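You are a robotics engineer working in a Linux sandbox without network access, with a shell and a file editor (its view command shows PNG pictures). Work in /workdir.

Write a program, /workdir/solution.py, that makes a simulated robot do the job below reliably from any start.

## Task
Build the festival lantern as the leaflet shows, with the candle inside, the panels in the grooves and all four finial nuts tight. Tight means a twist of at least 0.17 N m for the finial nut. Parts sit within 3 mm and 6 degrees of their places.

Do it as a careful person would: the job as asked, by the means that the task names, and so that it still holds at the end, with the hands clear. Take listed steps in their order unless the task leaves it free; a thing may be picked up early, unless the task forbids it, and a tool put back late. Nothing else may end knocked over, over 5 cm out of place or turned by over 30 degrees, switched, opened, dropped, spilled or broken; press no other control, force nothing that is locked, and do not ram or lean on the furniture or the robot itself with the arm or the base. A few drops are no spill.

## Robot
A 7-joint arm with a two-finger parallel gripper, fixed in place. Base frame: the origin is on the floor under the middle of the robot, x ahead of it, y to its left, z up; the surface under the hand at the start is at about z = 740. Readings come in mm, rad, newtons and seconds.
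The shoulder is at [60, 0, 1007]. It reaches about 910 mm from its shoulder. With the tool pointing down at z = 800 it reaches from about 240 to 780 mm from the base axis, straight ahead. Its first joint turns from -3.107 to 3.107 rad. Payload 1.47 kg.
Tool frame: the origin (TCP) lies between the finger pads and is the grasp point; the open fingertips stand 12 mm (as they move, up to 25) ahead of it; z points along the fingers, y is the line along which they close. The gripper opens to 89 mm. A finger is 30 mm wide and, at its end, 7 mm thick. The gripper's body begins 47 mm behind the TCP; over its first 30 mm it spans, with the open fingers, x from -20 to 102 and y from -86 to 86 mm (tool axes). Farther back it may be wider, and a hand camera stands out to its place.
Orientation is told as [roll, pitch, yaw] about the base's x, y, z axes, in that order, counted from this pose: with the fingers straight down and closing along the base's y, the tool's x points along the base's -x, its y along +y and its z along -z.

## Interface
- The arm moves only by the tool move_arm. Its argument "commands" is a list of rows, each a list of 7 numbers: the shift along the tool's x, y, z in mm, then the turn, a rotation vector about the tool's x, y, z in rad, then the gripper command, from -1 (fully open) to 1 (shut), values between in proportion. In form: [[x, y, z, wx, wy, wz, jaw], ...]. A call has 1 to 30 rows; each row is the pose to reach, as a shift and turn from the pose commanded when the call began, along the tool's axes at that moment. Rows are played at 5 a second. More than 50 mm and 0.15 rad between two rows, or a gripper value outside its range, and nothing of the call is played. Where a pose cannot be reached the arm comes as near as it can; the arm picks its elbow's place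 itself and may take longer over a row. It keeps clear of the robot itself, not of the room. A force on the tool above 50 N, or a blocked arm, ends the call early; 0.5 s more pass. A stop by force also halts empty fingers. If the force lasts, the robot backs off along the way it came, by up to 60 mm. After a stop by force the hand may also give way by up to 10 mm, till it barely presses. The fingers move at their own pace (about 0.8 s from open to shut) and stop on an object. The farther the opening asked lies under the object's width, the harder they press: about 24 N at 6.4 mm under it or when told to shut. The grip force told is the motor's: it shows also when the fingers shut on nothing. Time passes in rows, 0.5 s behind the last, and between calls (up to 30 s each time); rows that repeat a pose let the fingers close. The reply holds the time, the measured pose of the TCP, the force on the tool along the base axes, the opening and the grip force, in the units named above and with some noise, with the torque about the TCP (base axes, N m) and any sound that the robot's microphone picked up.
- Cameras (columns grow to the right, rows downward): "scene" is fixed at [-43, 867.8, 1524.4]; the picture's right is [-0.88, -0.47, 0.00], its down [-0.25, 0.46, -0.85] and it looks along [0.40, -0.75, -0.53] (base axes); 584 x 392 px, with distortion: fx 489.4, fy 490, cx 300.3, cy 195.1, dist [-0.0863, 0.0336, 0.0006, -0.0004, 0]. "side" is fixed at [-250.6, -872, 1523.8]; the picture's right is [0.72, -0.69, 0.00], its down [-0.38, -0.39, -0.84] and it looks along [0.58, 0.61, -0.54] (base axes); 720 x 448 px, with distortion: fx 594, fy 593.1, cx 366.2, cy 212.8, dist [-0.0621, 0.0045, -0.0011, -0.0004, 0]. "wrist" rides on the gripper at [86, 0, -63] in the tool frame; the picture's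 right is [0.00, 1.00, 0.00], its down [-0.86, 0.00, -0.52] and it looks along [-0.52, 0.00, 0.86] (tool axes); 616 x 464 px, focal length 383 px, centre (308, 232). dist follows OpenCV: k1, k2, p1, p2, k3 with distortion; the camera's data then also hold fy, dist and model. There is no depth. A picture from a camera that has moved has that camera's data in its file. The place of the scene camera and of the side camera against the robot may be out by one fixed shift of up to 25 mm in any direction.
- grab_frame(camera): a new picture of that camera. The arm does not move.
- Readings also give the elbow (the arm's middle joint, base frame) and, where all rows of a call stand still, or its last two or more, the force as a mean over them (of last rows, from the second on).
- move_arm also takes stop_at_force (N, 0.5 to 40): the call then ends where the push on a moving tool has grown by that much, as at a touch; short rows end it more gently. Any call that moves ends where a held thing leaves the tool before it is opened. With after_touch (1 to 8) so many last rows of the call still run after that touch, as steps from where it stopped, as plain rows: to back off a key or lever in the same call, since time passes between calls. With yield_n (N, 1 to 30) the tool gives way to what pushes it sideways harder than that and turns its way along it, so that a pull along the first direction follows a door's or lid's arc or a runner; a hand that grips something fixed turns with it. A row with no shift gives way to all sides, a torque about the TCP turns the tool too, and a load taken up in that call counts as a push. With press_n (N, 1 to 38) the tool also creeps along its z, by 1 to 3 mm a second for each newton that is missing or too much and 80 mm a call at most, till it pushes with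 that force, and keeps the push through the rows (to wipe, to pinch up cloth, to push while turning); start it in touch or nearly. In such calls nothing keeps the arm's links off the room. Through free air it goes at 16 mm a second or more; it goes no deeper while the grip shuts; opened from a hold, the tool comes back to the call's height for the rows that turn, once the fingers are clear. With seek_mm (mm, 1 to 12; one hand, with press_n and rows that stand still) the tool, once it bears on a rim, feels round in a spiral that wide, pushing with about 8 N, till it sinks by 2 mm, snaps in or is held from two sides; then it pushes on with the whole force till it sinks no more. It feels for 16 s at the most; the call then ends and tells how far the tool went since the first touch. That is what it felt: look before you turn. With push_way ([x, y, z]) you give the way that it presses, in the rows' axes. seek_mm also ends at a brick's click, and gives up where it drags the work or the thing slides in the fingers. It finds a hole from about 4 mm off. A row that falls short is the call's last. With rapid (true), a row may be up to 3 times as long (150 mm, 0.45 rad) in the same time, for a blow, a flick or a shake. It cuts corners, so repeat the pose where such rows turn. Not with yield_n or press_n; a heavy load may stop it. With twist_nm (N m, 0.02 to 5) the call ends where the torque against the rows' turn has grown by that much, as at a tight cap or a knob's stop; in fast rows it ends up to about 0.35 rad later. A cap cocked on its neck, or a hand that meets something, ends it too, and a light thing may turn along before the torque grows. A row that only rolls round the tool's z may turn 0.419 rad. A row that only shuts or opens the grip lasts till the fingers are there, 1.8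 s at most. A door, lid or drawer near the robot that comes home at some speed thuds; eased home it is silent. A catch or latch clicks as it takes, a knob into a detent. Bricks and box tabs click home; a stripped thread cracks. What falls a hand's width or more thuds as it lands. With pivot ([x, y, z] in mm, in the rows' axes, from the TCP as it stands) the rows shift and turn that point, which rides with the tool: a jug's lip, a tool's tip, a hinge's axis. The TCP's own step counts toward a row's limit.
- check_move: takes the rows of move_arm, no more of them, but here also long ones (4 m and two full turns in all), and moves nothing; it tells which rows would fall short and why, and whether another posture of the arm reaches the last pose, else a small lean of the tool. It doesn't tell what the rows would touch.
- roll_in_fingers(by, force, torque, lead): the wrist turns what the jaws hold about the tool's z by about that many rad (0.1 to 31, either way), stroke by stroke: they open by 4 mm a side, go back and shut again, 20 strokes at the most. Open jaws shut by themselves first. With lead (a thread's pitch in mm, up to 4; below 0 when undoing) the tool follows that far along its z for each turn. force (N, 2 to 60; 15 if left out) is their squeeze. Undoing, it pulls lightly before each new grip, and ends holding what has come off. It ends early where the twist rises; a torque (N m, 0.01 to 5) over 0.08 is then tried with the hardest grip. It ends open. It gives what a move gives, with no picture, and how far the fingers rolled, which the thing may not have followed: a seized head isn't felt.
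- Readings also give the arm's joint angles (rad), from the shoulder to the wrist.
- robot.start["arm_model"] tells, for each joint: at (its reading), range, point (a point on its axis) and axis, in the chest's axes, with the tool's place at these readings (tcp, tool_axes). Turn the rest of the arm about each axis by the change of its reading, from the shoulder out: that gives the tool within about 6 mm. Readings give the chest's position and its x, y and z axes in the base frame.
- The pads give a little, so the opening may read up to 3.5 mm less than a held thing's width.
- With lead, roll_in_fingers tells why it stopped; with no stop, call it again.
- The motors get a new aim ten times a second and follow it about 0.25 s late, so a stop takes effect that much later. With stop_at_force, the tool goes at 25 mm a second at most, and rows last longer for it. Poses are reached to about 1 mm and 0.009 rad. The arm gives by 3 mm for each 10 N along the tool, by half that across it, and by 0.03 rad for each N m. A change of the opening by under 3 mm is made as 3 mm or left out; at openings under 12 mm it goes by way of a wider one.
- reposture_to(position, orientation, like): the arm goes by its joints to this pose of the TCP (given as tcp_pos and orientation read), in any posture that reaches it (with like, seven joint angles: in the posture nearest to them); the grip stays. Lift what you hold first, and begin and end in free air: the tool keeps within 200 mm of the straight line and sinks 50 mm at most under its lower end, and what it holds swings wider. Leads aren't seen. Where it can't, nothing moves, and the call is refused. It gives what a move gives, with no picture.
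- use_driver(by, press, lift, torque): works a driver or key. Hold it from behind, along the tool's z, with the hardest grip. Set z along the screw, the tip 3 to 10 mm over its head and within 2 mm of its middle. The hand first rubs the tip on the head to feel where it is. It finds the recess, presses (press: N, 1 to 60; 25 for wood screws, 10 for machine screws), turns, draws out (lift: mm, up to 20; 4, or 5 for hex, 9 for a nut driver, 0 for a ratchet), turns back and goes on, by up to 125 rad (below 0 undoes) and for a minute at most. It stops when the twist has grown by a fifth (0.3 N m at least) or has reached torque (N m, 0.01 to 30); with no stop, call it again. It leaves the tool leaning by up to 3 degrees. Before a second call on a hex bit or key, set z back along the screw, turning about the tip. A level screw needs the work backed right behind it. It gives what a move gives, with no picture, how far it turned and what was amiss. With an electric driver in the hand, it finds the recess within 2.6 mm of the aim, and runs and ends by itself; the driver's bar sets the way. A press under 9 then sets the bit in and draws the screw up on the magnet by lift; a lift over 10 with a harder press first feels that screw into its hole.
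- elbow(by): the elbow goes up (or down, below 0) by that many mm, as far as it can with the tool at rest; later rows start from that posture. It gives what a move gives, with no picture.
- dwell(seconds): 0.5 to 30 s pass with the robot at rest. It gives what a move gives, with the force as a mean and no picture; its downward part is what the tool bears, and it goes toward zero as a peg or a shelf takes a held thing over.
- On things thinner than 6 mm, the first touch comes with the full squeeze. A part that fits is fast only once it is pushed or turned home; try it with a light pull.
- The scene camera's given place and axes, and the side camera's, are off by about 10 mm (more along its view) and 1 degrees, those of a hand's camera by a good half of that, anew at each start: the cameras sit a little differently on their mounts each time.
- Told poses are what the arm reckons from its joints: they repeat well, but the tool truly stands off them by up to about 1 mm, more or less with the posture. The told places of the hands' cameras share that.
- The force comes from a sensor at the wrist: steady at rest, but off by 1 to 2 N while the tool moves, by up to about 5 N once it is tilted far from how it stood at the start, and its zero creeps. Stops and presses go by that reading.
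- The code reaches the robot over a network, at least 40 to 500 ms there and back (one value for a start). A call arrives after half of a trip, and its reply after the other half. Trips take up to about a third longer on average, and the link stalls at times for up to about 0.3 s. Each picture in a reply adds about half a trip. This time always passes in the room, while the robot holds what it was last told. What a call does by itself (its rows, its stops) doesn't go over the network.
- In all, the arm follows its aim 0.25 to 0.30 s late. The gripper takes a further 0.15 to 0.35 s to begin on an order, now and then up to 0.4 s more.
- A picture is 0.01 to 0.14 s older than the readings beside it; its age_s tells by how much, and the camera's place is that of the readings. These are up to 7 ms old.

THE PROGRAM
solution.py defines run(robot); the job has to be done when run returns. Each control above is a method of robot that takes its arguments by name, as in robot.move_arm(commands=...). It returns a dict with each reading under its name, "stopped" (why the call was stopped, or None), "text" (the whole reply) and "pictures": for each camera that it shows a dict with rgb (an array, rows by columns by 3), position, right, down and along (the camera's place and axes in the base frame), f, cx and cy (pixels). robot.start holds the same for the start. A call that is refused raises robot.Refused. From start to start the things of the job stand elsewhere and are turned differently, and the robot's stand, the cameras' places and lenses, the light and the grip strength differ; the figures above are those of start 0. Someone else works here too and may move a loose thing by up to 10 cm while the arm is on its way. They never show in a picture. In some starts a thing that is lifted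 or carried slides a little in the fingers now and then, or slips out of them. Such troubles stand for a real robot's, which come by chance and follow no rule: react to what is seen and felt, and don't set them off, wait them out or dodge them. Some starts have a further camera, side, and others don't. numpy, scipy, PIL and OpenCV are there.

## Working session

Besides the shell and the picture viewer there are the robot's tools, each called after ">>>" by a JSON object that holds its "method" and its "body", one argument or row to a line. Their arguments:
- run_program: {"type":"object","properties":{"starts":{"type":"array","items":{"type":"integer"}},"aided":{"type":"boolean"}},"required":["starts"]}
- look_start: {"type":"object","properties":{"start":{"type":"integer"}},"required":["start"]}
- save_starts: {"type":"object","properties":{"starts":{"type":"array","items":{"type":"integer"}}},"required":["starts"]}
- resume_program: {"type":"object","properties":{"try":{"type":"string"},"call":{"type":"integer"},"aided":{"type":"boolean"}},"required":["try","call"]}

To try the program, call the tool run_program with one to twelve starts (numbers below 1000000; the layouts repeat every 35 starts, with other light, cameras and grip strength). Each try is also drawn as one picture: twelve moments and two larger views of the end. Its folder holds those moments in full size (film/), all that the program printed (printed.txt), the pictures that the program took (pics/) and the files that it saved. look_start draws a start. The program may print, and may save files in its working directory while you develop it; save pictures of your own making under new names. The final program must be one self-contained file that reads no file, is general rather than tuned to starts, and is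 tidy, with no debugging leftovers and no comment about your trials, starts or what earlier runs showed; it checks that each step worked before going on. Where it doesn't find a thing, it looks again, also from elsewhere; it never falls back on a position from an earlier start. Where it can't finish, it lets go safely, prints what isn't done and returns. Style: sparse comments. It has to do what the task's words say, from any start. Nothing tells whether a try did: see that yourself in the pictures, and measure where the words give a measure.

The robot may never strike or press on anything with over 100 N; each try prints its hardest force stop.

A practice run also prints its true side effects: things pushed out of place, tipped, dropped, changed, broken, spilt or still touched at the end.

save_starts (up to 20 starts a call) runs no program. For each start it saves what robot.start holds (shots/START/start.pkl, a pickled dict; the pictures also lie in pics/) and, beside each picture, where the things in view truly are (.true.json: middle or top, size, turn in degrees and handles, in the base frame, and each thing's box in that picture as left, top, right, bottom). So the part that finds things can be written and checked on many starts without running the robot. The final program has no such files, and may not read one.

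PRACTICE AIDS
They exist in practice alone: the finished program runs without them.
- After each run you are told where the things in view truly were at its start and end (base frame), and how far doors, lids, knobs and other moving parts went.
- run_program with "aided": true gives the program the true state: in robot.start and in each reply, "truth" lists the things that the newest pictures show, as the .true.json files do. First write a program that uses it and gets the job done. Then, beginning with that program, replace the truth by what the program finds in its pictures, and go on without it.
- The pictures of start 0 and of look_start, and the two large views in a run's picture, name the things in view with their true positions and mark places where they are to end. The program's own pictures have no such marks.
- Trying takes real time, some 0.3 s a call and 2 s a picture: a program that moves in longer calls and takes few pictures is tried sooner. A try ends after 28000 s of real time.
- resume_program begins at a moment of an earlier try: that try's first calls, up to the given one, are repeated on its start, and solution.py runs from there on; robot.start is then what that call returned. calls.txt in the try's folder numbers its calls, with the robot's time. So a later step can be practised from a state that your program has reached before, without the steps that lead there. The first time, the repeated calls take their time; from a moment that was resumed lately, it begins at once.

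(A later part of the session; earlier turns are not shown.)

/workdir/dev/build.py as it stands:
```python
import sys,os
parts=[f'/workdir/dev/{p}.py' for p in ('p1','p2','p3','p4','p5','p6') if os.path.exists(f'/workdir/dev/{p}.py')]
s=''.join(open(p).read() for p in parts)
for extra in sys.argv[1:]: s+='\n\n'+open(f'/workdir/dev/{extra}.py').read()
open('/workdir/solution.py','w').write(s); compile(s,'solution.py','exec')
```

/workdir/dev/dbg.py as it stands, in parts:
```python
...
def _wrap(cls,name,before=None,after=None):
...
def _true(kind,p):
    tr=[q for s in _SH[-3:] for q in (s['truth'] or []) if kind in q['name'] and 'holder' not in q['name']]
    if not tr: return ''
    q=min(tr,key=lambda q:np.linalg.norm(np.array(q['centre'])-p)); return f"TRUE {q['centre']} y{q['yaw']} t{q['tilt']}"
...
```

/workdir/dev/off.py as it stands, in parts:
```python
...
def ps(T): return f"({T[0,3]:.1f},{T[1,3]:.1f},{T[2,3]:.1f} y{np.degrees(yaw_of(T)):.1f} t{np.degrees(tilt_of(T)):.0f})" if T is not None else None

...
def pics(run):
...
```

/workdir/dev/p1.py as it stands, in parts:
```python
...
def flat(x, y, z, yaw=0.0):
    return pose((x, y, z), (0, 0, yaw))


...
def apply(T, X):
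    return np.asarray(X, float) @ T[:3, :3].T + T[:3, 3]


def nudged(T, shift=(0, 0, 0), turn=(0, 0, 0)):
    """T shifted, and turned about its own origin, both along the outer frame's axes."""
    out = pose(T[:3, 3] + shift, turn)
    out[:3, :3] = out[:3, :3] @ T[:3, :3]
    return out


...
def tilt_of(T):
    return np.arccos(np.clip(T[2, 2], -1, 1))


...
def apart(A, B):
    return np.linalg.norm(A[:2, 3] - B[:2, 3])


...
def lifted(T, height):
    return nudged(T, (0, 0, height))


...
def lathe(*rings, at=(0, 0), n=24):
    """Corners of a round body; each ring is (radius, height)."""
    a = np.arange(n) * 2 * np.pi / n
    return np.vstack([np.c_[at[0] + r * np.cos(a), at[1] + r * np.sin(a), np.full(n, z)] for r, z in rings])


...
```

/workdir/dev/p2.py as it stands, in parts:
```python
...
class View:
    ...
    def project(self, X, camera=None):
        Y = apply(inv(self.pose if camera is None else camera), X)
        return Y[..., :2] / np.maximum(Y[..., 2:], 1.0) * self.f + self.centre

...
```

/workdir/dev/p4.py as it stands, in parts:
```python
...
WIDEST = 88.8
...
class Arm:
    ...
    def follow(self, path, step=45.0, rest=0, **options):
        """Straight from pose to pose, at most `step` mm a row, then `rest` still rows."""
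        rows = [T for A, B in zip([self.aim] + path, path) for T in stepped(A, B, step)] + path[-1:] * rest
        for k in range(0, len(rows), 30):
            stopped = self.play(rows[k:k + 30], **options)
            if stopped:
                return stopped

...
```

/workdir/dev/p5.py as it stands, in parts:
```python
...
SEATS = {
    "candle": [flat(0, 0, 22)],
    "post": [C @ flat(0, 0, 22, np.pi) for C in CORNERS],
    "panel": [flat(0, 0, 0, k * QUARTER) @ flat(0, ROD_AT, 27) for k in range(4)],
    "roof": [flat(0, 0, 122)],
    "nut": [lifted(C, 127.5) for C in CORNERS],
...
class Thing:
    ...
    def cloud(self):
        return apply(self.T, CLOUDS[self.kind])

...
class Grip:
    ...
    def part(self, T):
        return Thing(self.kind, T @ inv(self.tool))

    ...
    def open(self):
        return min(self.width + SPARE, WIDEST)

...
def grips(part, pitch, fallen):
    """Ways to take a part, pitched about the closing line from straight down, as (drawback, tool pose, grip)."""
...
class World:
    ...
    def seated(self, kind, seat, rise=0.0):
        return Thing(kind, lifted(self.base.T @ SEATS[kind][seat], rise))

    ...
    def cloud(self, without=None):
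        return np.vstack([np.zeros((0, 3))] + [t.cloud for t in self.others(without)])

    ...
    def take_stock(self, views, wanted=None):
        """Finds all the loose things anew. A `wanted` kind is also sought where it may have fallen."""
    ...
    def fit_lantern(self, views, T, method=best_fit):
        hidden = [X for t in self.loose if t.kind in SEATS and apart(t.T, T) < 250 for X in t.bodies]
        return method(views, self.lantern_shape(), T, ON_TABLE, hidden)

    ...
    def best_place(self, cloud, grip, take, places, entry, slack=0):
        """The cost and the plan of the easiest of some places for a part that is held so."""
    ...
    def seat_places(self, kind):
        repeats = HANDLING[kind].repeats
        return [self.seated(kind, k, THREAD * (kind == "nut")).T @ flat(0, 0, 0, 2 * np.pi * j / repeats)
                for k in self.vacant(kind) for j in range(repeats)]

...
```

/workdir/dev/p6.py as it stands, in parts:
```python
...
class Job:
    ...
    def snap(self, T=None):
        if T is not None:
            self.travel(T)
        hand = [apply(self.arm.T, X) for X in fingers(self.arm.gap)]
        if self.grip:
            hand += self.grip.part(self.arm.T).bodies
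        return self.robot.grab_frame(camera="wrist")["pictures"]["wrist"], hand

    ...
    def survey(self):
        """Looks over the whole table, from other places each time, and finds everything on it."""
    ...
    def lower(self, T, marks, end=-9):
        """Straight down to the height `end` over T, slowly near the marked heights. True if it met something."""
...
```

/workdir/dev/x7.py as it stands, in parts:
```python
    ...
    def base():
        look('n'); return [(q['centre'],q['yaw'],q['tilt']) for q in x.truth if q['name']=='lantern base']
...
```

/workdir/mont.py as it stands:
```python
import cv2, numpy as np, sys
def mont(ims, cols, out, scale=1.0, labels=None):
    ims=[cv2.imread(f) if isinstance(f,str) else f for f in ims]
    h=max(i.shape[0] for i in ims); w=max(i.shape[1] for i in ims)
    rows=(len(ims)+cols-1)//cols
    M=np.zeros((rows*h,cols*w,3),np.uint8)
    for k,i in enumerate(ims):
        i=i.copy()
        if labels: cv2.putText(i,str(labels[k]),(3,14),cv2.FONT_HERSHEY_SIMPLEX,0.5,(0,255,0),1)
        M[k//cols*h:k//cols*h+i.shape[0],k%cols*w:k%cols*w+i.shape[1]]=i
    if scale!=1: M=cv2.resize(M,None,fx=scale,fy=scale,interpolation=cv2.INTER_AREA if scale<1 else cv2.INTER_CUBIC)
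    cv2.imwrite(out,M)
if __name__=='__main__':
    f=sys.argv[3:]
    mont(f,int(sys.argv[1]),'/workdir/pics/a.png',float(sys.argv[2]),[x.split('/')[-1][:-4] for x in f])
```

View /tmp/pm.png

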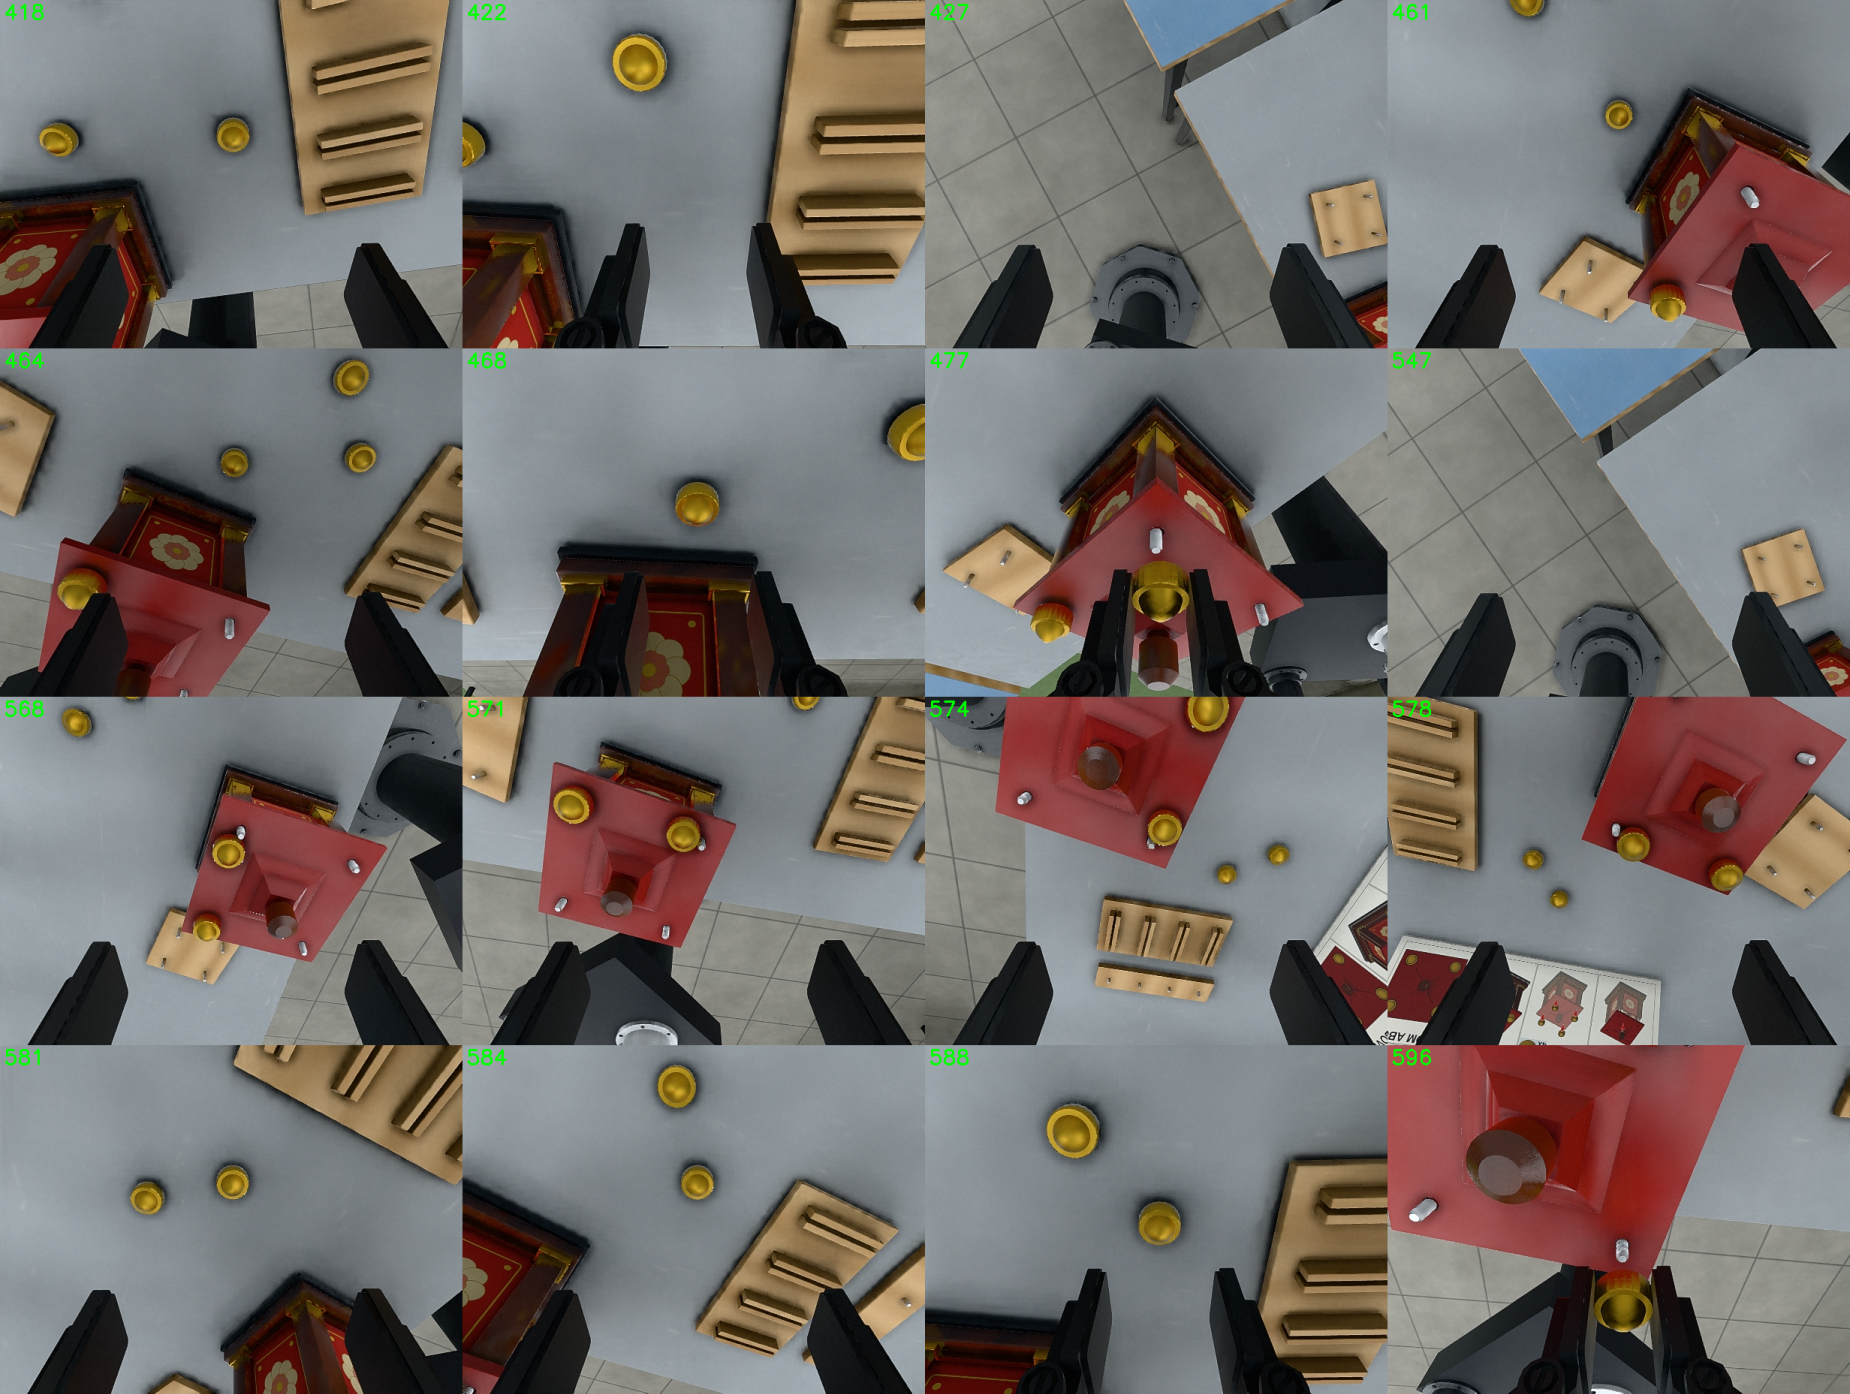

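```bash
cd /workdir && sed -n 140,323p dev/p3.py | grep -n -A45 "^NUT" | head -80; cat > /tmp/a.py <<'E'
import sys; sys.path.insert(0,'/workdir/dev')
from off import *
V,W=pics('054_start1077')
print('base',ps(W.base.T))
W.fitted={'candle':[0],'post':[0,1,2,3],'panel':[0,1,2,3],'roof':[0],'nut':[]}
W.loose=[t for t in W.loose if t.kind not in SEATS]
for ks in ([375],[427,430,433,436,439,442,446],[449,452,455,458],[461,464],[477],[568,571,574,578],[596],[647],[709],[712,715]):
    T,sh,_=W.fit_lantern([V[k] for k in ks],W.base.T); print(ks,ps(T),round(sh,2))
ims=[]
for k in (375,477,596,647,709):
    v=V[k]; T=v.tool; pitch=np.pi-tilt_of(T); print(k,ps(T),np.degrees(pitch), T[2,:3])
    pitch=np.arcsin(T[2,0])
    best=None
    for p in (pitch,-pitch):
        g=next(grips(Thing('nut',flat(400,0,740)),p,False))[2]
        P=g.part(T).T
        if best is None or tilt_of(P)<tilt_of(best): best=P
    print('  nut',ps(best))
    im=cv2.resize(v.rgb[:,:,::-1],None,fx=3,fy=3,interpolation=cv2.INTER_CUBIC)
    for u in v.project(apply(best,lathe((7,0),(12,4),(12,14.5),(0.1,24),n=24))): cv2.circle(im,tuple(((u+.5)*3).astype(int)),2,(0,255,0),-1)
    ims.append(im[660:1260,700:1150])
cv2.imwrite('/tmp/o.png',np.hstack(ims))
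E
python3 /tmp/a.py
```

```text
37:NUT_MIDDLE = np.array([0, 0, 10.5])
38:NUT_RIMS = lathe((3.1, 0), (7.4, 0), (7.4, 4), (12, 4), (12, 14.5), (9.1, 14.5), n=28) - NUT_MIDDLE
39:NUT_DOME = lathe((7, 18.5), (4, 22), (1, 24), n=12) - NUT_MIDDLE
40:NUT_PROFILE = np.array([[0, 3.99, 4, 14.5, 14.51, 18.5, 22, 24], [7.4, 7.4, 12, 12, 9.1, 7, 4, 0]]) - [[10.5], [0.4]]
41:NUT_RESTS = (0.0, 0.733, 1.571, 2.409)
42-BALL = [(lathe(*[(12.3 * np.sin(a), 12.3 * np.cos(a)) for a in np.linspace(0.2, 2.94, 7)], n=12), "brass")]
43-
44-
45-def nut_likeness(views, states):
46-    """How well a nut's rims and outline lie on edges. A state is its middle's x, y, z, a tilt and that tilt's axis."""
47-    tilt, axis = states[:, 3:4], states[:, 4]
48-    R = Rotation.from_rotvec(tilt * np.c_[np.cos(axis), np.sin(axis), 0 * axis]).as_matrix()
49-    rims, ahead, dome = (X @ R.transpose(0, 2, 1) + states[:, None, :3]
50-                         for X in (NUT_RIMS, NUT_RIMS + 0.05 * np.cross(UP, NUT_RIMS), NUT_DOME))
51-    outward = lathe((1, 0), n=36)[:, :2]
52-    total = 0
53-    for v in views:
54-        def step(name, uv, d):
55-            return v.sample(v.map(name), uv - d, 0) - v.sample(v.map(name), uv + d, 0)
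56-
57-        sight = (v.pose[:3, 3] - states[:, :3])[:, None] @ R - NUT_RIMS
58-        sight /= np.linalg.norm(sight, axis=2, keepdims=True)
59-        Y = NUT_RIMS[:, None] + sight[:, :, None] * np.array([1, 2, 3.5, 5, 7, 10, 13])[:, None]
60-        seen = ~(np.hypot(Y[..., 0], Y[..., 1]) < np.interp(Y[..., 2], *NUT_PROFILE, left=0)).any(2)
61-        uv = v.project(rims)
62-        along = v.project(ahead) - uv
63-        length = np.linalg.norm(along, axis=2)
64-        along *= 1.2 / length[..., None]
65-        across = along[..., ::-1] * [1, -1]
66-        seen &= np.minimum(*(v.sample(v.map("brass"), uv + k * across, 0) for k in (-1.5, 1.5))) > 0.45
67-        edge = np.tanh(np.maximum(np.abs(step("shade", uv, across)) - np.abs(step("shade", uv, along)), 0) / 0.12)
68-        total += ((edge - 0.4) * seen * length).sum(1) * np.linalg.norm(v.pose[:3, 3] - states[0, :3]) / v.f
69-        dark = np.clip((0.4 - v.sample(v.map("gold"), uv[:, None, :28].mean(2), 1)[:, 0]) / 0.15, -1, 1)
70-        total += 4 * dark * (sight[:, 0, 2] < -0.25)
71-        uv = np.concatenate([uv, v.project(dome)], 1)
72-        rim = np.take_along_axis(uv, np.argmax(uv @ outward.T, 1)[..., None], 1)
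73-        total += 18 * np.tanh(step("brass", rim, 1.2 * outward) / 0.5).mean(1)
74-    return total / len(views)
75-
76-
77-def nut_pose(views, guess):
78-    """A nut's pose, upright or in one of the ways it rests when tipped over, and how well it fits."""
79-    leeway = (15, 15, 15, 0, 0, 0)
80-    fits = [fit(views, BALL, pose(guess[:3, 3] + z * UP), leeway, reaches=(14, 8, 5, 5)) for z in (11, 11 + BOARD)]
81-    middle = max(fits, key=lambda f: f[1])[0][:3, 3]
82-    steps = np.vstack([np.zeros(5), np.eye(5), -np.eye(5)]) * [1, 1, 1, 0, 0.15]
83-    best = []
84-    for tilt in NUT_RESTS:
85-        states = np.array([[*middle, tilt, a] for a in (np.arange(24) * np.pi / 12 if tilt else [0])])
86-        for size, keep in ((1.2, 24), (1, 10), (1, 5), (0.7, 4), (0.7, 3), (0.5, 2), (0.5, 2), (0.3, 1), (0.3, 1)):
base (355.7,376.5,740.0 y40.1 t0)
[375] (354.8,376.5,740.0 y40.3 t0) 0.55
[427, 430, 433, 436, 439, 442, 446] (355.9,376.8,740.0 y40.1 t0) 0.84
[449, 452, 455, 458] (356.0,376.8,740.0 y40.0 t0) 0.85
[461, 464] (355.8,376.6,740.0 y40.0 t0) 0.61
[477] (356.4,376.8,740.0 y40.3 t0) 0.58
[568, 571, 574, 578] (356.0,372.7,740.0 y36.8 t0) 0.83
[596] (356.1,372.8,740.0 y36.7 t0) 0.87
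[647] (356.5,372.3,740.0 y37.3 t0) 0.49
[709] (358.1,371.5,740.0 y36.5 t0) 0.73
[712, 715] (357.4,371.7,740.0 y36.5 t0) 0.88
375 (361.5,444.1,926.2 y55.0 t180) 0.31040252885402486 [-0.  0. -1.]
  nut (361.6,444.1,898.2 y55.0 t0)
477 (424.1,369.8,927.9 y-5.0 t170) 10.014787540903791 [-0.17  0.01 -0.98]
  nut (423.2,369.7,898.2 y-5.0 t0)
596 (346.1,304.7,926.4 y51.8 t180) 0.3921545944384125 [-0.  0. -1.]
  nut (346.2,304.6,898.4 y51.8 t0)
647 (423.0,362.1,926.1 y21.8 t180) 0.1096959240105308 [-0.  0. -1.]
  nut (423.0,362.1,898.1 y21.8 t0)
709 (289.0,381.3,926.4 y21.8 t180) 0.47250363988487587 [-0.    0.01 -1.  ]
  nut (289.1,381.1,898.4 y21.8 t0)
```

View /tmp/o.png

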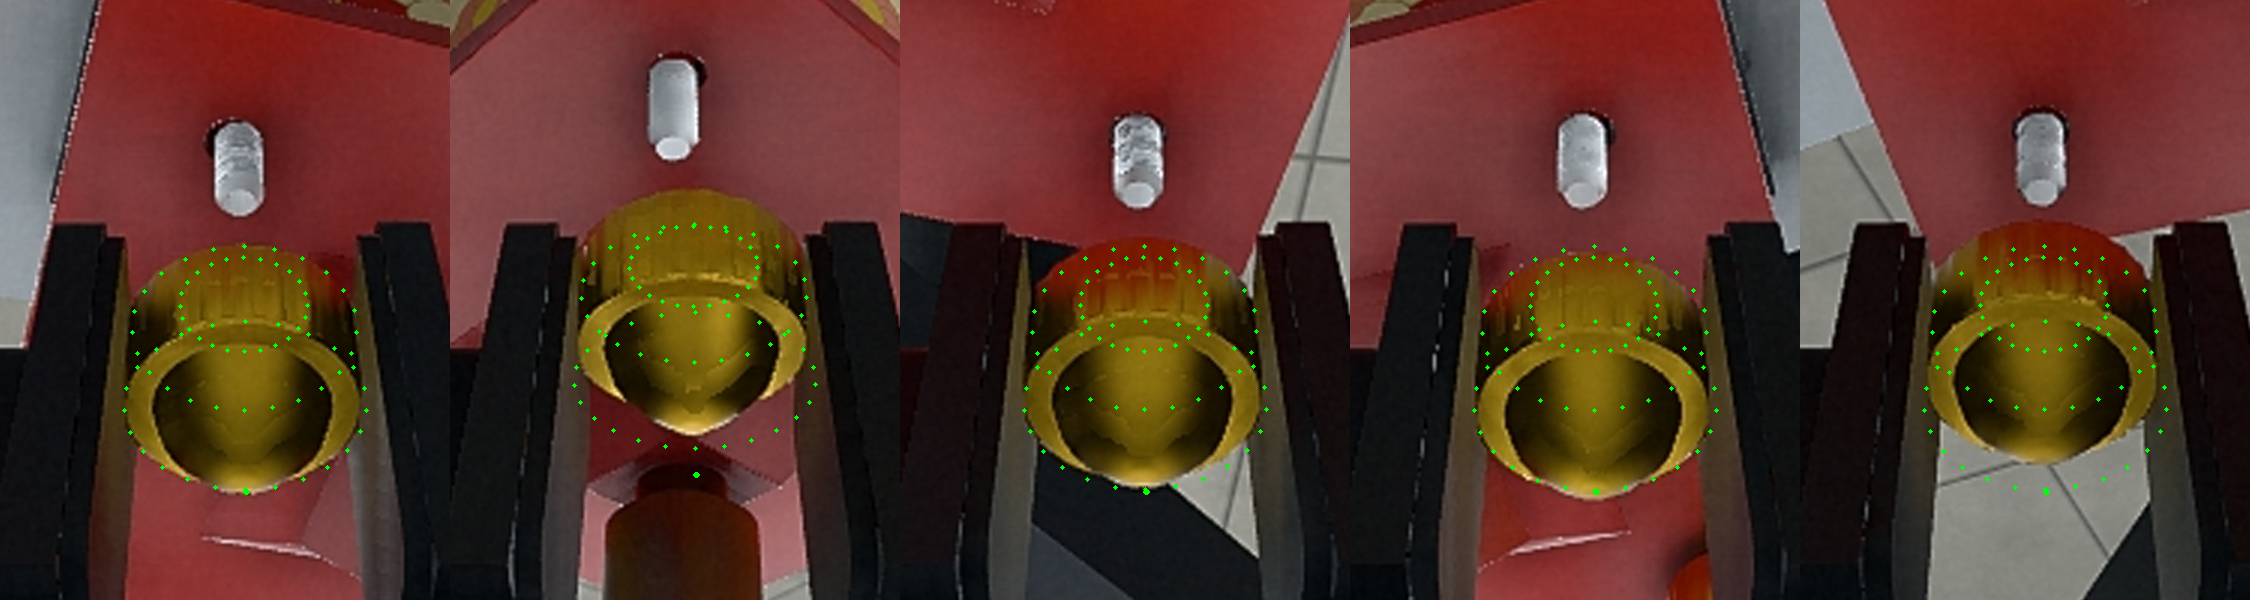

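```bash
cd /workdir && cat dev/dbg.py; ls dev; cat dev/x13.py; sed -n 60,155p dev/p4.py
```

```text
import pickle, os, time as _time, traceback
np.set_printoptions(precision=1,suppress=True,linewidth=170)
_LOG=open('log.txt','w'); _SH=[]; _J=[None]; _N=[0]; _ST={}
START=int(os.getcwd().split('start')[-1])
DROPS={}; STOP={}; CAP=2400; MISS=4; _T0=_time.time(); NOSCREW=False; RESUME=None
def L(*a):
    J=_J[0]; print(f"[{J.arm.reply['time_s']:.0f}s c{_N[0]}]",*a,file=_LOG,flush=True)
def ps(T): return f"({T[0,3]:.1f},{T[1,3]:.1f},{T[2,3]:.1f} y{np.degrees(yaw_of(T)):.1f} t{np.degrees(tilt_of(T)):.0f})" if T is not None else None
class _Counted:
    def __init__(s,r): s.r=r
    def __getattr__(s,n):
        f=getattr(s.r,n)
        if n in('start','Refused'): return f
        def g(**k): _N[0]+=1; return f(**k)
        return g
def _wrap(cls,name,before=None,after=None):
    f=getattr(cls,name)
    def g(self,*a,**k):
        if before: before(self,*a,**k)
        try: r=f(self,*a,**k)
        except Exception as e:
            if not getattr(e,'seen',0) and not isinstance(e,Setback): L(traceback.format_exc())
            if not getattr(e,'seen',0): e.seen=1; L('!! SETBACK in',name,str(e)[:110],ps(_J[0].arm.T),'gap',_J[0].arm.gap); _save()
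            raise
        if after: after(self,r,*a,**k)
        return r
    setattr(cls,name,g)
def _save():
    J=_J[0]; pickle.dump(dict(shots=_SH,fix=J.eye.fix if J.eye else None,grey=J.eye.grey if J.eye else None),open('shots.pkl','wb')); pickle.dump(_ST,open('states.pkl','wb'))
def _state(J):
    W=J.world; g=J.grip
    return dict(base=None if W.base is None else W.base.T.copy(),fitted={k:list(v) for k,v in W.fitted.items()},loose=[(t.kind,t.T.copy(),t.astray) for t in W.loose],ground=W.ground,spots=W.spots,
                grip=g and (g.kind,g.tool,g.width),lost_at=J.lost_at,bias=J.bias,tight=set(J.tight),misses=J.misses,rounds=J.rounds,aim=J.arm.aim,jaw=J.arm.jaw,eye=J.eye and (J.eye.fix,J.eye.grey))
def _load(J,S):
    W=J.world; W.base=Thing('base',S['base']); W.fitted=S['fitted']; W.loose=[Thing(*t) for t in S['loose']]; W.ground=S['ground']; W.spots=S['spots']
    J.grip=S['grip'] and Grip(*S['grip']); J.lost_at,J.bias,J.tight,J.misses,J.rounds=[S[k] for k in('lost_at','bias','tight','misses','rounds')]
    J.arm.aim,J.arm.jaw=S['aim'],S['jaw']; J.eye=Eye.__new__(Eye); J.eye.fix,J.eye.grey=S['eye']
def _mark(J,*a):
    _ST[_N[0]]=dict(_state(J),what=traceback.extract_stack()[-3].line)
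def _snap(J,T=None):
    if T is not None: J.travel(T)
    hand=[apply(J.arm.T,X) for X in fingers(J.arm.gap)]+(J.grip.part(J.arm.T).bodies if J.grip else [])
    r=J.robot.grab_frame(camera='wrist'); p=r['pictures']['wrist']
    q={k:v for k,v in p.items() if k!='rgb'}; q['png']=cv2.imencode('.png',p['rgb'])[1]
    who=[f.name for f in traceback.extract_stack() if f.name in('survey','find_base','examine','take','check_lantern','measure_lantern','install')][-1:]
    _SH.append(dict(q,hand=hand,tool=J.arm.T.copy(),gap=J.arm.gap,name=who[0] if who else '?',state=_state(J),truth=r.get('truth'),t=J.arm.reply['time_s']))
    return p,hand
Job.snap=_snap
def _true(kind,p):
    tr=[q for s in _SH[-3:] for q in (s['truth'] or []) if kind in q['name'] and 'holder' not in q['name']]
    if not tr: return ''
    q=min(tr,key=lambda q:np.linalg.norm(np.array(q['centre'])-p)); return f"TRUE {q['centre']} y{q['yaw']} t{q['tilt']}"
def _init(s,r,*a):
    _J[0]=s
_wrap(Job,'__init__',after=_init)
_wrap(Job,'survey',before=_mark,after=lambda s,r:L('survey',len(_SH),'base',ps(s.world.base.T),' '.join(f"{t.kind}{'*'*t.astray}({t.T[0,3]:.0f},{t.T[1,3]:.0f})" for t in s.world.loose)))
_wrap(Job,'find_base',after=lambda s,r,v:L('calibrated',s.eye.fix[:3,3],np.degrees(rotvec(s.eye.fix))))
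_wrap(Job,'examine',after=lambda s,r,p:L('examine',len(_SH),p.kind,ps(p.T),p.middle,_true(p.kind,p.middle)))
_wrap(Job,'take',after=lambda s,r,p,P,**k:L('take',p.kind,ps(P.take),'leave',ps(P.leave),f'early {P.early:.0f} gap',s.arm.gap,'grip',s.arm.reply['finger_force']))
_wrap(World,'fit_lantern',after=lambda s,r,v,T,*a:L('  lantern',len(_SH),ps(r[0]),f'd{s.lantern_shift(r[0]):.1f} share {r[1]:.2f}/{r[2]}'))
_wrap(World,'locate',after=lambda s,r,k,*a:L('  locate',len(_SH),k,ps(r),'' if r is None else Thing(k,r).middle,'' if r is None else _true(k,Thing(k,r).middle)))
_wrap(Grip,'sight',before=lambda s,v,T:L('  thought',ps(s.part(T).T)),after=lambda s,r,v,T:L('  seen',ps(s.part(T).T),_true(s.kind,T[:3,3])))
_wrap(Job,'lower',after=lambda s,r,T,*a:L('  lower',r,f'high {s.arm.p[2]-T[2,3]:.1f}',s.arm.p,s.arm.force,'gap',s.arm.gap))
_wrap(Job,'feel_in',after=lambda s,r,*a:L('in',f'{r[0]:.1f}','offset',r[1],'bias',s.bias))
_wrap(Job,'excess',after=lambda s,r,*a:L('excess',f'{r:.1f}'))
_wrap(Job,'set_down',after=lambda s,r,*a:L('set down',ps(r.T)))
def _drop(J):
    kind=J.grip.kind; key=(kind,len(J.world.fitted[kind]))
    todo=DROPS.get(START,{}).get(key)
    if not todo: return
    f=todo.pop(0)
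    A=J.arm; over=J.choose_seat()[2]
    if f>=1: J.travel(over)
    else:
        way=J.world.route(A.aim,A.q,over,(A.gap,A.gap),J.grip)[0]; A.follow(way[:1+int(f*len(way))],step=35)
    L('DROP',key,f,J.grip.part(A.T).middle); A.open(J.grip.open); A.open(0); J.check_hold()
_wrap(Job,'install',before=_drop)
FAILS={}
def _fail(J):
    todo=FAILS.get(START,[]); key=(J.grip.kind,J.grip.width==EDGEWISE)
    if key in todo:
        todo.remove(key); J.travel(J.choose_seat()[2]); raise Setback(f'TEST {key}')
_wrap(Job,'install',before=_fail)
class _Stop(BaseException): pass
def _adv(J):
    if J.progress()>=STOP.get(START,99) or _time.time()-_T0>CAP or J.misses>=MISS: raise _Stop
    _mark(J)
_wrap(Job,'advance',before=_adv)
def _drift(s,r,T,*a):
    q=s.arm.chain.joints(T)
    if s.grip and q is not None and np.abs(s.arm.q-q).max()>0.25: L('  drift',(s.arm.q-q).round(2).tolist(),s.arm.reply['elbow'])
_wrap(Job,'travel',after=_drift)
_wrap(Job,'drag',after=lambda s,r,p,c:L('dragged',p.kind,c,p.middle,s.arm.p))
for _n in('advance','survey','travel','tighten','fetch','measure_lantern','put_aside','bring_base_near'): _wrap(Job,_n)
_tighten=Job.tighten
Job.tighten=lambda s,seat: s.tight.add(seat) if NOSCREW else _tighten(s,seat)
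_wrap(World,'measure',after=lambda s,r,p,v,**k:(k or r is None) and L('  recheck' if k else '  measure',len(_SH),ps(r),None if r is None else round(apart(r,p.T),1)))
_read=Arm.read
def _rd(s,reply):
    s.reply=reply; s.force=np.array(reply['wrist_force'])
    if _J[0] and 'fingers rolled' in reply: L('roll',reply['fingers rolled'],reply['tcp_pos'],reply['stopped'],reply.get('sound'))
    return _read(s,reply)
Arm.read=_rd
def _play(s,r,path,**k):
    if r and 'force on the tool' not in r: L('stop:',r[:100])
    if 'out of reach' in s.reply['text']: L('SHORT',[l for l in s.reply['text'].splitlines() if 'out of reach' in l],s.q)
    if s.reply.get('sound'): L('sound',s.reply['sound'])
_wrap(Arm,'play',after=_play)
_wrap(Arm,'swing',after=lambda s,r,T:(r or s.reply.get('sound')) and L('swing:',r,s.reply.get('sound')))
_run=run
def _resumed(robot):
    folder,call=RESUME; S=pickle.load(open(f'/workdir/runs/{folder}/states.pkl','rb'))[call]
    s0=pickle.load(open(f'/workdir/shots/{START%35}/start.pkl','rb')); _N[0]=call
    if 'tcp_pos' not in robot.start: robot.start.update(robot.dwell(seconds=0.5))
    for k in ('arm_model','chest position'): robot.start.setdefault(k,s0[k])
    J=Job(robot); _load(J,S)
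    climb,survey=J.world.climb,J.survey
    def once(*a): J.world.climb=climb
    J.world.climb=once
    if 'survey' not in S['what']:
        def skip(): J.survey=survey; del J.put_aside
        J.survey=skip; J.put_aside=lambda:None
    J.build(); J.step_back(); print(J.undone())
def run(robot):
    t0=_time.time(); robot=_Counted(robot)
    try: (_resumed if RESUME else _run)(robot)
    except _Stop: _J[0].step_back()
    except Exception: print(traceback.format_exc()[-600:]); L(traceback.format_exc())
    _save(); J=_J[0]
    print('END',{k:len(v) for k,v in J.world.fitted.items()},'tight',len(J.tight),f"{J.arm.reply['time_s']:.0f}s real {_time.time()-t0:.0f}s cpu {_time.process_time():.0f}")
__pycache__
all.pkl
build.py
c1.py
c2.py
c6.npy
cal.pkl
count
dbg.py
few.py
ground.pkl
lib0.py
off.py
old
p1.py
p2.py
p3.py
p4.py
p5.py
p6.py
state0.pkl
t_fall.py
t_flat.py
t_grip.py
t_map.py
t_meas.py
t_nut.py
t_nut2.py
t_nutfall.py
t_plan.py
t_search.py
t_stock.py
vis0.py
x1.py
x10.py
x11.py
x12.py
x13.py
x14.py
x2.py
x3.py
x4.py
x5.py
x6.py
x7.py
x8.py
x9.py
xc.py
def run(robot):
    def show(r): print([l for l in r['text'].splitlines() if not l.startswith(('chest','joint','elbow','orient','wrist_t'))],[k for k in r if 'so' in k or 'hear' in k])
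    show(robot.start)
    for _ in range(3):
        r=robot.grab_frame(camera='wrist'); print([(q['centre'],q['yaw'],q['tilt']) for q in r['truth'] if 'finial nut' in q['name']][:1])
    show(robot.dwell(seconds=0.5))
    return np.array([[-15, 15, y, y + 7, tip - 16, tip], [-15, 15, y, y + 13, tip - 45, tip - 16],
                     [-17, 17, y, y + 24, -60, tip - 42], [-12, 12, 0, 60 + 0.3 * gap, -105, -47],
                     [-28, 28, 0, 54, -110, -47], [-40, 40, 0, 54, -300, -110], [-60, -35, 0, 22, -155, -98],
                     [68, 106, 0, 18, -85, -46], [35, 80, 0, 8, -125, -70]], float)


def between(A, B, t):
    return A @ pose(t * (inv(A) @ B)[:3, 3], t * rotvec(inv(A) @ B))


def stepped(A, B, step):
    D = inv(A) @ B
    n = int(max(np.linalg.norm(D[:3, 3]) / step, np.linalg.norm(rotvec(D)) / 0.12) - 1e-6) + 1
    return [between(A, B, k / n) for k in range(1, n + 1)]


def mismatch(A, B):
    D = inv(A) @ B
    return np.linalg.norm(np.r_[D[:3, 3], 100 * rotvec(D)])


class Arm:
    """The robot's controls. T is the measured tool pose, aim the commanded one."""

    def __init__(self, robot):
        self.robot, self.chain, self.jaw = robot, Chain(robot.start), -1.0
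        self.read(robot.start)
        self.aim = self.T

    def read(self, reply):
        self.T = np.eye(4)
        self.T[:3, :3] = Rotation.from_euler("xyz", reply["orientation"]).as_matrix() @ HOME_AXES
        self.T[:3, 3] = reply["tcp_pos"]
        self.q, self.gap = np.array(reply["joint angles"]), reply["finger_gap"]
        self.squeeze = reply["finger_force"]
        return reply["stopped"]

    @property
    def p(self):
        return self.T[:3, 3]

    def play(self, path, **options):
        """Moves through a list of poses. Gives the reason if it didn't get to the end."""
        steps = [inv(self.aim) @ T for T in path]
        rows = [[*map(float, D[:3, 3]), *map(float, rotvec(D)), self.jaw] for D in steps]
        reply = self.robot.move_arm(commands=rows, **options)
        stopped, off = self.read(reply), mismatch(self.T, path[-1])
        if stopped:
            way = [between(A, B, t) for A, B in zip([self.aim] + path, path) for t in np.linspace(0, 1, 9)]
            near = min(way, key=lambda T: mismatch(T, self.T))
            self.aim = near if mismatch(near, self.T) < 1.5 else self.T
        elif off > 15 or "out of reach" in reply["text"]:
            self.aim, stopped = self.T, "out of reach" if off > 3 else None
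        else:
            self.aim = path[-1]
        return stopped

    def follow(self, path, step=45.0, rest=0, **options):
        """Straight from pose to pose, at most `step` mm a row, then `rest` still rows."""
        rows = [T for A, B in zip([self.aim] + path, path) for T in stepped(A, B, step)] + path[-1:] * rest
        for k in range(0, len(rows), 30):
            stopped = self.play(rows[k:k + 30], **options)
            if stopped:
                return stopped

    def swing(self, path):
        """To the end of a path by the joints, which keeps the posture; along it by rows if that is refused."""
        T = path[-1]
        angles = Rotation.from_matrix(T[:3, :3] @ HOME_AXES).as_euler("xyz")
        try:
            stopped = self.read(self.robot.reposture_to(position=T[:3, 3].tolist(), orientation=angles.tolist(),
                                                        like=self.chain.joints(T).tolist()))
        except self.robot.Refused:
            return self.follow(path)
        self.aim = self.T if stopped else T
        return stopped

    def load(self):
        """The downward force on the tool at rest."""
        reply = self.robot.dwell(seconds=0.5)
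        self.read(reply)
        return -reply["wrist_force"][2]

    def open(self, gap):
        jaw = float(np.clip(1 - 2 * gap / WIDEST, -1, 1))
        if jaw != self.jaw:
            self.jaw = jaw
            self.play([self.aim] * 2)

    def roll(self, angle, **options):
        """Turns what is between the fingers, then unwinds the wrist. Gives the reason if it ended early."""
        wrist = self.q[6]
        stopped = self.read(self.robot.roll_in_fingers(by=angle, **options))
        self.aim, self.jaw = self.T, 1 - 2 * self.gap / WIDEST
        self.follow([self.aim @ flat(0, 0, 0, t * (wrist - self.q[6])) for t in (1 / 3, 2 / 3, 1)])
        return stopped
```

```bash
cd /workdir
cat > /tmp/a.py <<'E'
import sys; sys.path.insert(0,'/workdir/dev')
from off import *
V,W=pics('054_start1077')
W.fitted={'candle':[0],'post':[0,1,2,3],'panel':[0,1,2,3],'roof':[0],'nut':[]}
W.fitted['nut']=[min(range(4),key=lambda k:apart(W.seated('nut',k).T,flat(361.6,444.1,870)))]
W.take_stock([V[k] for k in (427,430,433,436,439,442,446,449,452,455,458)],'nut')
print([(t.kind,ps(t.T)) for t in W.loose])
n=min((t for t in W.loose if t.kind=='nut'),key=lambda t:apart(t.T,W.base.T)); W.loose.remove(n)
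v=V[477]; T=v.tool
g=min((next(grips(Thing('nut',flat(400,0,740)),p,False))[2] for p in np.radians([10,-10])),key=lambda g:tilt_of(g.part(T).T))
S=dict(base=W.base.T,fitted=W.fitted,loose=[(t.kind,t.T,t.astray) for t in W.loose],ground=W.ground,spots=W.spots,grip=(g.kind,g.tool,g.width),lost_at=None,bias=np.zeros(3),tight=set(W.fitted['nut']),misses=0,rounds=2,aim=T,jaw=1-2*21.6/WIDEST,eye=(v.eye.fix,v.eye.grey),what='advance')
pickle.dump({424:S},open('/workdir/runs/054_start1077/states.pkl','wb'))
P=W.best_place(W.cloud(),g,None,W.seat_places('nut'),7.3,slack=4)[1]; print(ps(P.leave),ps(T))
E
python3 /tmp/a.py
cat > dev/x15.py <<'E'
RESUME=('054_start1077',424); NOSCREW=True; MISS=1; STOP={1077:13}
def _see(s,r,T,*a):
    s.snap(); L('     ',len(_SH),_true('finial',s.arm.p),_true('lantern base',s.arm.p),_true('roof',s.arm.p), 'torque',s.arm.reply['wrist_torque'])
_wrap(Job,'lower',after=_see)
def _end(J): raise _Stop
Job.survey_=Job.survey
E
python3 dev/build.py dbg x15
```

```text
[('leaflet', '(674.0,540.0,740.0 y-43.7 t0)'), ('post rack', '(257.0,564.0,740.0 y28.4 t0)'), ('nut board', '(698.0,189.0,740.0 y133.4 t0)'), ('panel rack', '(611.0,261.0,740.0 y137.7 t0)'), ('nut', '(569.0,456.0,740.0 y0.0 t0)'), ('nut', '(560.0,390.0,740.0 y0.0 t0)'), ('nut', '(458.0,435.0,740.0 y0.0 t0)')]
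(424.3,370.7,903.4 y-4.9 t170) (424.1,369.8,927.9 y-5.0 t170)
```

>>> {"method": "resume_program", "body": {
  "try": "054_start1077",
  "call": 424,
  "aided": true
}}

```text
start 1077: the program ran to its end; ended at 1050 s after 24 calls; force stops 0; side effects: none; picture: runs/059_start1077/film.png
truly, at the start (base frame, mm): lantern base middle [356.0, 376.0, 810.0], turned -140.0 degrees; electric candle middle [257.0, 745.0, 774.0], turned 40.0 degrees; lantern roof middle [445.0, 638.0, 767.0], turned -131.0 degrees; grooved post middle [270.0, 611.0, 802.0], turned -61.0 degrees; grooved post middle [304.0, 550.0, 802.0], turned 29.0 degrees; grooved post middle [209.0, 577.0, 802.0], turned 119.0 degrees; grooved post middle [243.0, 516.0, 802.0], turned -151.0 degrees; lantern panel middle [559.0, 209.0, 799.0], turned -44.0 degrees; lantern panel middle [594.0, 244.0, 799.0], turned -44.0 degrees; lantern panel middle [629.0, 280.0, 799.0], turned -44.0 degrees; lantern panel middle [664.0, 316.0, 799.0], turned -44.0 degrees; finial nut middle [537.0, 325.0, 752.0], turned -103.0 degrees; finial nut middle [475.0, 293.0, 752.0], turned -30.0 degrees; finial nut middle [460.0, 436.0, 752.0], turned -62.0 degrees; finial nut middle [573.0, 458.0, 752.0], turned 2.0 degrees; panel holder middle [612.0, 263.0, 753.0], turned -44.0 degrees
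truly, at the end (base frame, mm): lantern base middle [356.0, 376.0, 810.0], turned -140.0 degrees; electric candle middle [356.0, 376.0, 796.0], turned -10.0 degrees; lantern roof middle [356.0, 376.0, 889.0], turned -141.0 degrees; grooved post middle [288.0, 382.0, 812.0], turned -51.0 degrees; grooved post middle [350.0, 308.0, 812.0], turned 40.0 degrees; grooved post middle [424.0, 370.0, 812.0], turned 130.0 degrees; grooved post middle [363.0, 444.0, 812.0], turned -140.0 degrees; lantern panel middle [393.0, 407.0, 814.0], turned 129.0 degrees; lantern panel middle [319.0, 345.0, 814.0], turned 130.0 degrees; lantern panel middle [326.0, 413.0, 814.0], turned 39.0 degrees; lantern panel middle [386.0, 339.0, 814.0], turned 40.0 degrees; finial nut middle [564.0, 390.0, 752.0], turned -105.0 degrees; finial nut middle [363.0, 444.0, 880.0], turned 102.0 degrees; finial nut middle [424.0, 370.0, 886.0], turned -110.0 degrees; finial nut middle [573.0, 458.0, 752.0], turned 2.0 degrees; panel holder middle [611.0, 262.0, 753.0], turned -44.0 degrees
END {'candle': 1, 'post': 4, 'panel': 4, 'roof': 1, 'nut': 2} tight 1 1050s real 58s cpu 2
```

```bash
cd /workdir && cat runs/059_start1077/log.txt
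```

```text
[1012s c426]   lantern 1 (356.2,376.8,740.0 y40.1 t0) d0.5 share 0.61/134
[1018s c428]   lower True high 3.9 [424.2 371.6 907.3] [-0.5 -0.3  0.6] gap 23.1
[1018s c429]       2 TRUE [425.0, 371.0, 906.0] y-111.0 t1 TRUE [356.0, 377.0, 810.0] y-140.0 t0 TRUE [356.0, 377.0, 889.0] y-140.0 t0 torque [0.04, -0.08, -0.02]
[1022s c432]   lower True high 11.2 [425.  367.7 914.6] [-0.6 -0.6  0.2] gap 23.1
[1022s c433]       3 TRUE [425.0, 371.0, 906.0] y-111.0 t1 TRUE [356.0, 376.0, 810.0] y-140.0 t0 TRUE [356.0, 376.0, 889.0] y-141.0 t0 torque [0.06, -0.11, -0.01]
[1029s c436]   lower True high 4.3 [424.1 370.3 907.7] [-0.4 -0.6  0.9] gap 23.1
[1029s c437]       4 TRUE [425.0, 367.0, 893.0] y-110.0 t1 TRUE [356.0, 376.0, 810.0] y-140.0 t0 TRUE [356.0, 376.0, 889.0] y-141.0 t0 torque [0.09, -0.11, -0.02]
[1029s c437] in 4.3 offset [0. 0. 0.] bias [0. 0. 0.]
[1043s c443]   lower True high -0.3 [423.3 371.1 921.6] [-0.8 -0.7  1.1] gap 0.0
[1043s c444]       5 TRUE [425.0, 367.0, 893.0] y-110.0 t1 TRUE [356.0, 376.0, 810.0] y-140.0 t0 TRUE [356.0, 376.0, 889.0] y-141.0 t0 torque [0.03, -0.08, 0.01]
[1046s c446] excess -0.3
```

```bash
cd /workdir && cat runs/059_start1077/calls.txt | tail -24 | awk '{printf "%s:%s:%s ", $1,$2,substr($4,1,3)}'; echo; grep -h -B0 -A12 "take nut" runs/0[2-5]*/log.txt | grep "take nut\|lower\| in " | awk '/take nut/{printf "\n"} /lower/{printf "%s ", $6} / in /{printf "IN; "}' | grep -v "^-\?[0-3]\.[0-9] IN" | grep . | head -60
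cat > dev/x16.py <<'E'
RESUME=('054_start1077',424); NOSCREW=True; MISS=1; STOP={1077:13}
def _feel(s,T,entry,early=0):
    arm=s.arm
    for d in (5.3,-5.3,6,-6,6.7,-6.7,4.6,-4.6,4,-4,7.4,-7.4,3.4,-3.4,2.8,-2.8):
        aim=nudged(T,d*T[:3,1]); arm.follow([lifted(aim,arm.aim[2,3]-T[2,3])],step=10); p=arm.p.copy()
        s.lower(aim,(entry,0),4); q=arm.p.copy()
        s.snap(); s.snap(); L('   d',d,p,q-p,_true('lantern base',s.arm.p),_true('finial',s.arm.p))
        arm.follow([lifted(arm.aim,10.3)],step=10)
    raise _Stop
Job.feel_in=_feel
E
python3 dev/build.py dbg x16
```

```text
425:1012.1:mov 426:1012.3:gra 427:1013.8:mov 428:1018.0:mov 429:1018.4:gra 430:1019.6:mov 431:1020.6:mov 432:1022.5:mov 433:1022.8:gra 434:1024.1:mov 435:1025.1:mov 436:1028.9:mov 437:1029.1:gra 438:1031.1:mov 439:1032.7:mov 440:1034.5:mov 441:1036.2:rep 442:1039.0:mov 443:1042.9:mov 444:1043.2:gra 445:1045.0:mov 446:1046.2:mov 447:1048.0:mov 448:1050.1:mov 
5.6 7.6 6.0 6.4 6.7 4.9 0.5 IN; 
3.7 
3.4 
IN; IN; 
4.6 6.6 -0.6 IN; 
IN; IN; 
-1.0 
IN; IN; IN; IN; 
IN; 
0.6 
7.3 
IN; 
IN; IN; 
0.1 
IN; IN; IN; IN; IN; 
4.2 
5.4 
5.2 7.4 0.1 IN; 0.2 
0.4 
5.6 7.0 5.6 6.4 6.9 6.8 -0.1 IN; 
IN; IN; 
4.8 
7.2 
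4.2 
IN; IN; IN; 
IN; IN; 
5.3 7.2 0.1 IN; 
-0.0 
-0.3 
4.9 7.0 -0.2 IN; 
8.5 10.0 3.1 IN; -0.4 
5.2 
IN; IN; 
IN; IN; IN; IN; IN; 
3.7 
5.1 
8.1 8.0 8.0 0.6 IN; 
3.8 10.7 9.7 10.2 9.8 9.1 3.8 IN; 0.3 
6.7 13.7 6.6 IN; -0.1 
4.4 6.8 -0.5 IN; 
6.8 
4.7 
7.1 
5.5 7.5 0.3 IN; 
4.8 
IN; IN; 
```

>>> {"method": "resume_program", "body": {
  "try": "054_start1077",
  "call": 424,
  "aided": true
}}

```text
start 1077: the program ran to its end; ended at 1127 s after 89 calls; force stops 0; side effects: none; picture: runs/060_start1077/film.png
truly, at the start (base frame, mm): lantern base middle [356.0, 376.0, 810.0], turned -140.0 degrees; electric candle middle [257.0, 745.0, 774.0], turned 40.0 degrees; lantern roof middle [445.0, 638.0, 767.0], turned -131.0 degrees; grooved post middle [270.0, 611.0, 802.0], turned -61.0 degrees; grooved post middle [304.0, 550.0, 802.0], turned 29.0 degrees; grooved post middle [209.0, 577.0, 802.0], turned 119.0 degrees; grooved post middle [243.0, 516.0, 802.0], turned -151.0 degrees; lantern panel middle [559.0, 209.0, 799.0], turned -44.0 degrees; lantern panel middle [594.0, 244.0, 799.0], turned -44.0 degrees; lantern panel middle [629.0, 280.0, 799.0], turned -44.0 degrees; lantern panel middle [664.0, 316.0, 799.0], turned -44.0 degrees; finial nut middle [537.0, 325.0, 752.0], turned -103.0 degrees; finial nut middle [475.0, 293.0, 752.0], turned -30.0 degrees; finial nut middle [460.0, 436.0, 752.0], turned -62.0 degrees; finial nut middle [573.0, 458.0, 752.0], turned 2.0 degrees; panel holder middle [612.0, 263.0, 753.0], turned -44.0 degrees
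truly, at the end (base frame, mm): lantern base middle [356.0, 377.0, 810.0], turned -140.0 degrees; lantern roof middle [356.0, 377.0, 889.0], turned -140.0 degrees; grooved post middle [288.0, 383.0, 812.0], turned -50.0 degrees; grooved post middle [350.0, 309.0, 812.0], turned 40.0 degrees; grooved post middle [424.0, 371.0, 812.0], turned 130.0 degrees; grooved post middle [362.0, 445.0, 812.0], turned -140.0 degrees; lantern panel middle [393.0, 408.0, 814.0], turned 130.0 degrees; lantern panel middle [319.0, 345.0, 814.0], turned 130.0 degrees; lantern panel middle [325.0, 414.0, 814.0], turned 40.0 degrees; lantern panel middle [387.0, 340.0, 814.0], turned 40.0 degrees; finial nut middle [564.0, 390.0, 752.0], turned -105.0 degrees; finial nut middle [362.0, 445.0, 880.0], turned 103.0 degrees; finial nut middle [409.0, 570.0, 752.0], turned -47.0 degrees; finial nut middle [573.0, 458.0, 752.0], turned 2.0 degrees; post holder middle [257.0, 563.0, 755.0], turned -61.0 degrees; leaflet middle [743.0, 612.0, 873.0], turned -45.0 degrees
END {'candle': 1, 'post': 4, 'panel': 4, 'roof': 1, 'nut': 1} tight 1 1127s real 201s cpu 3
```

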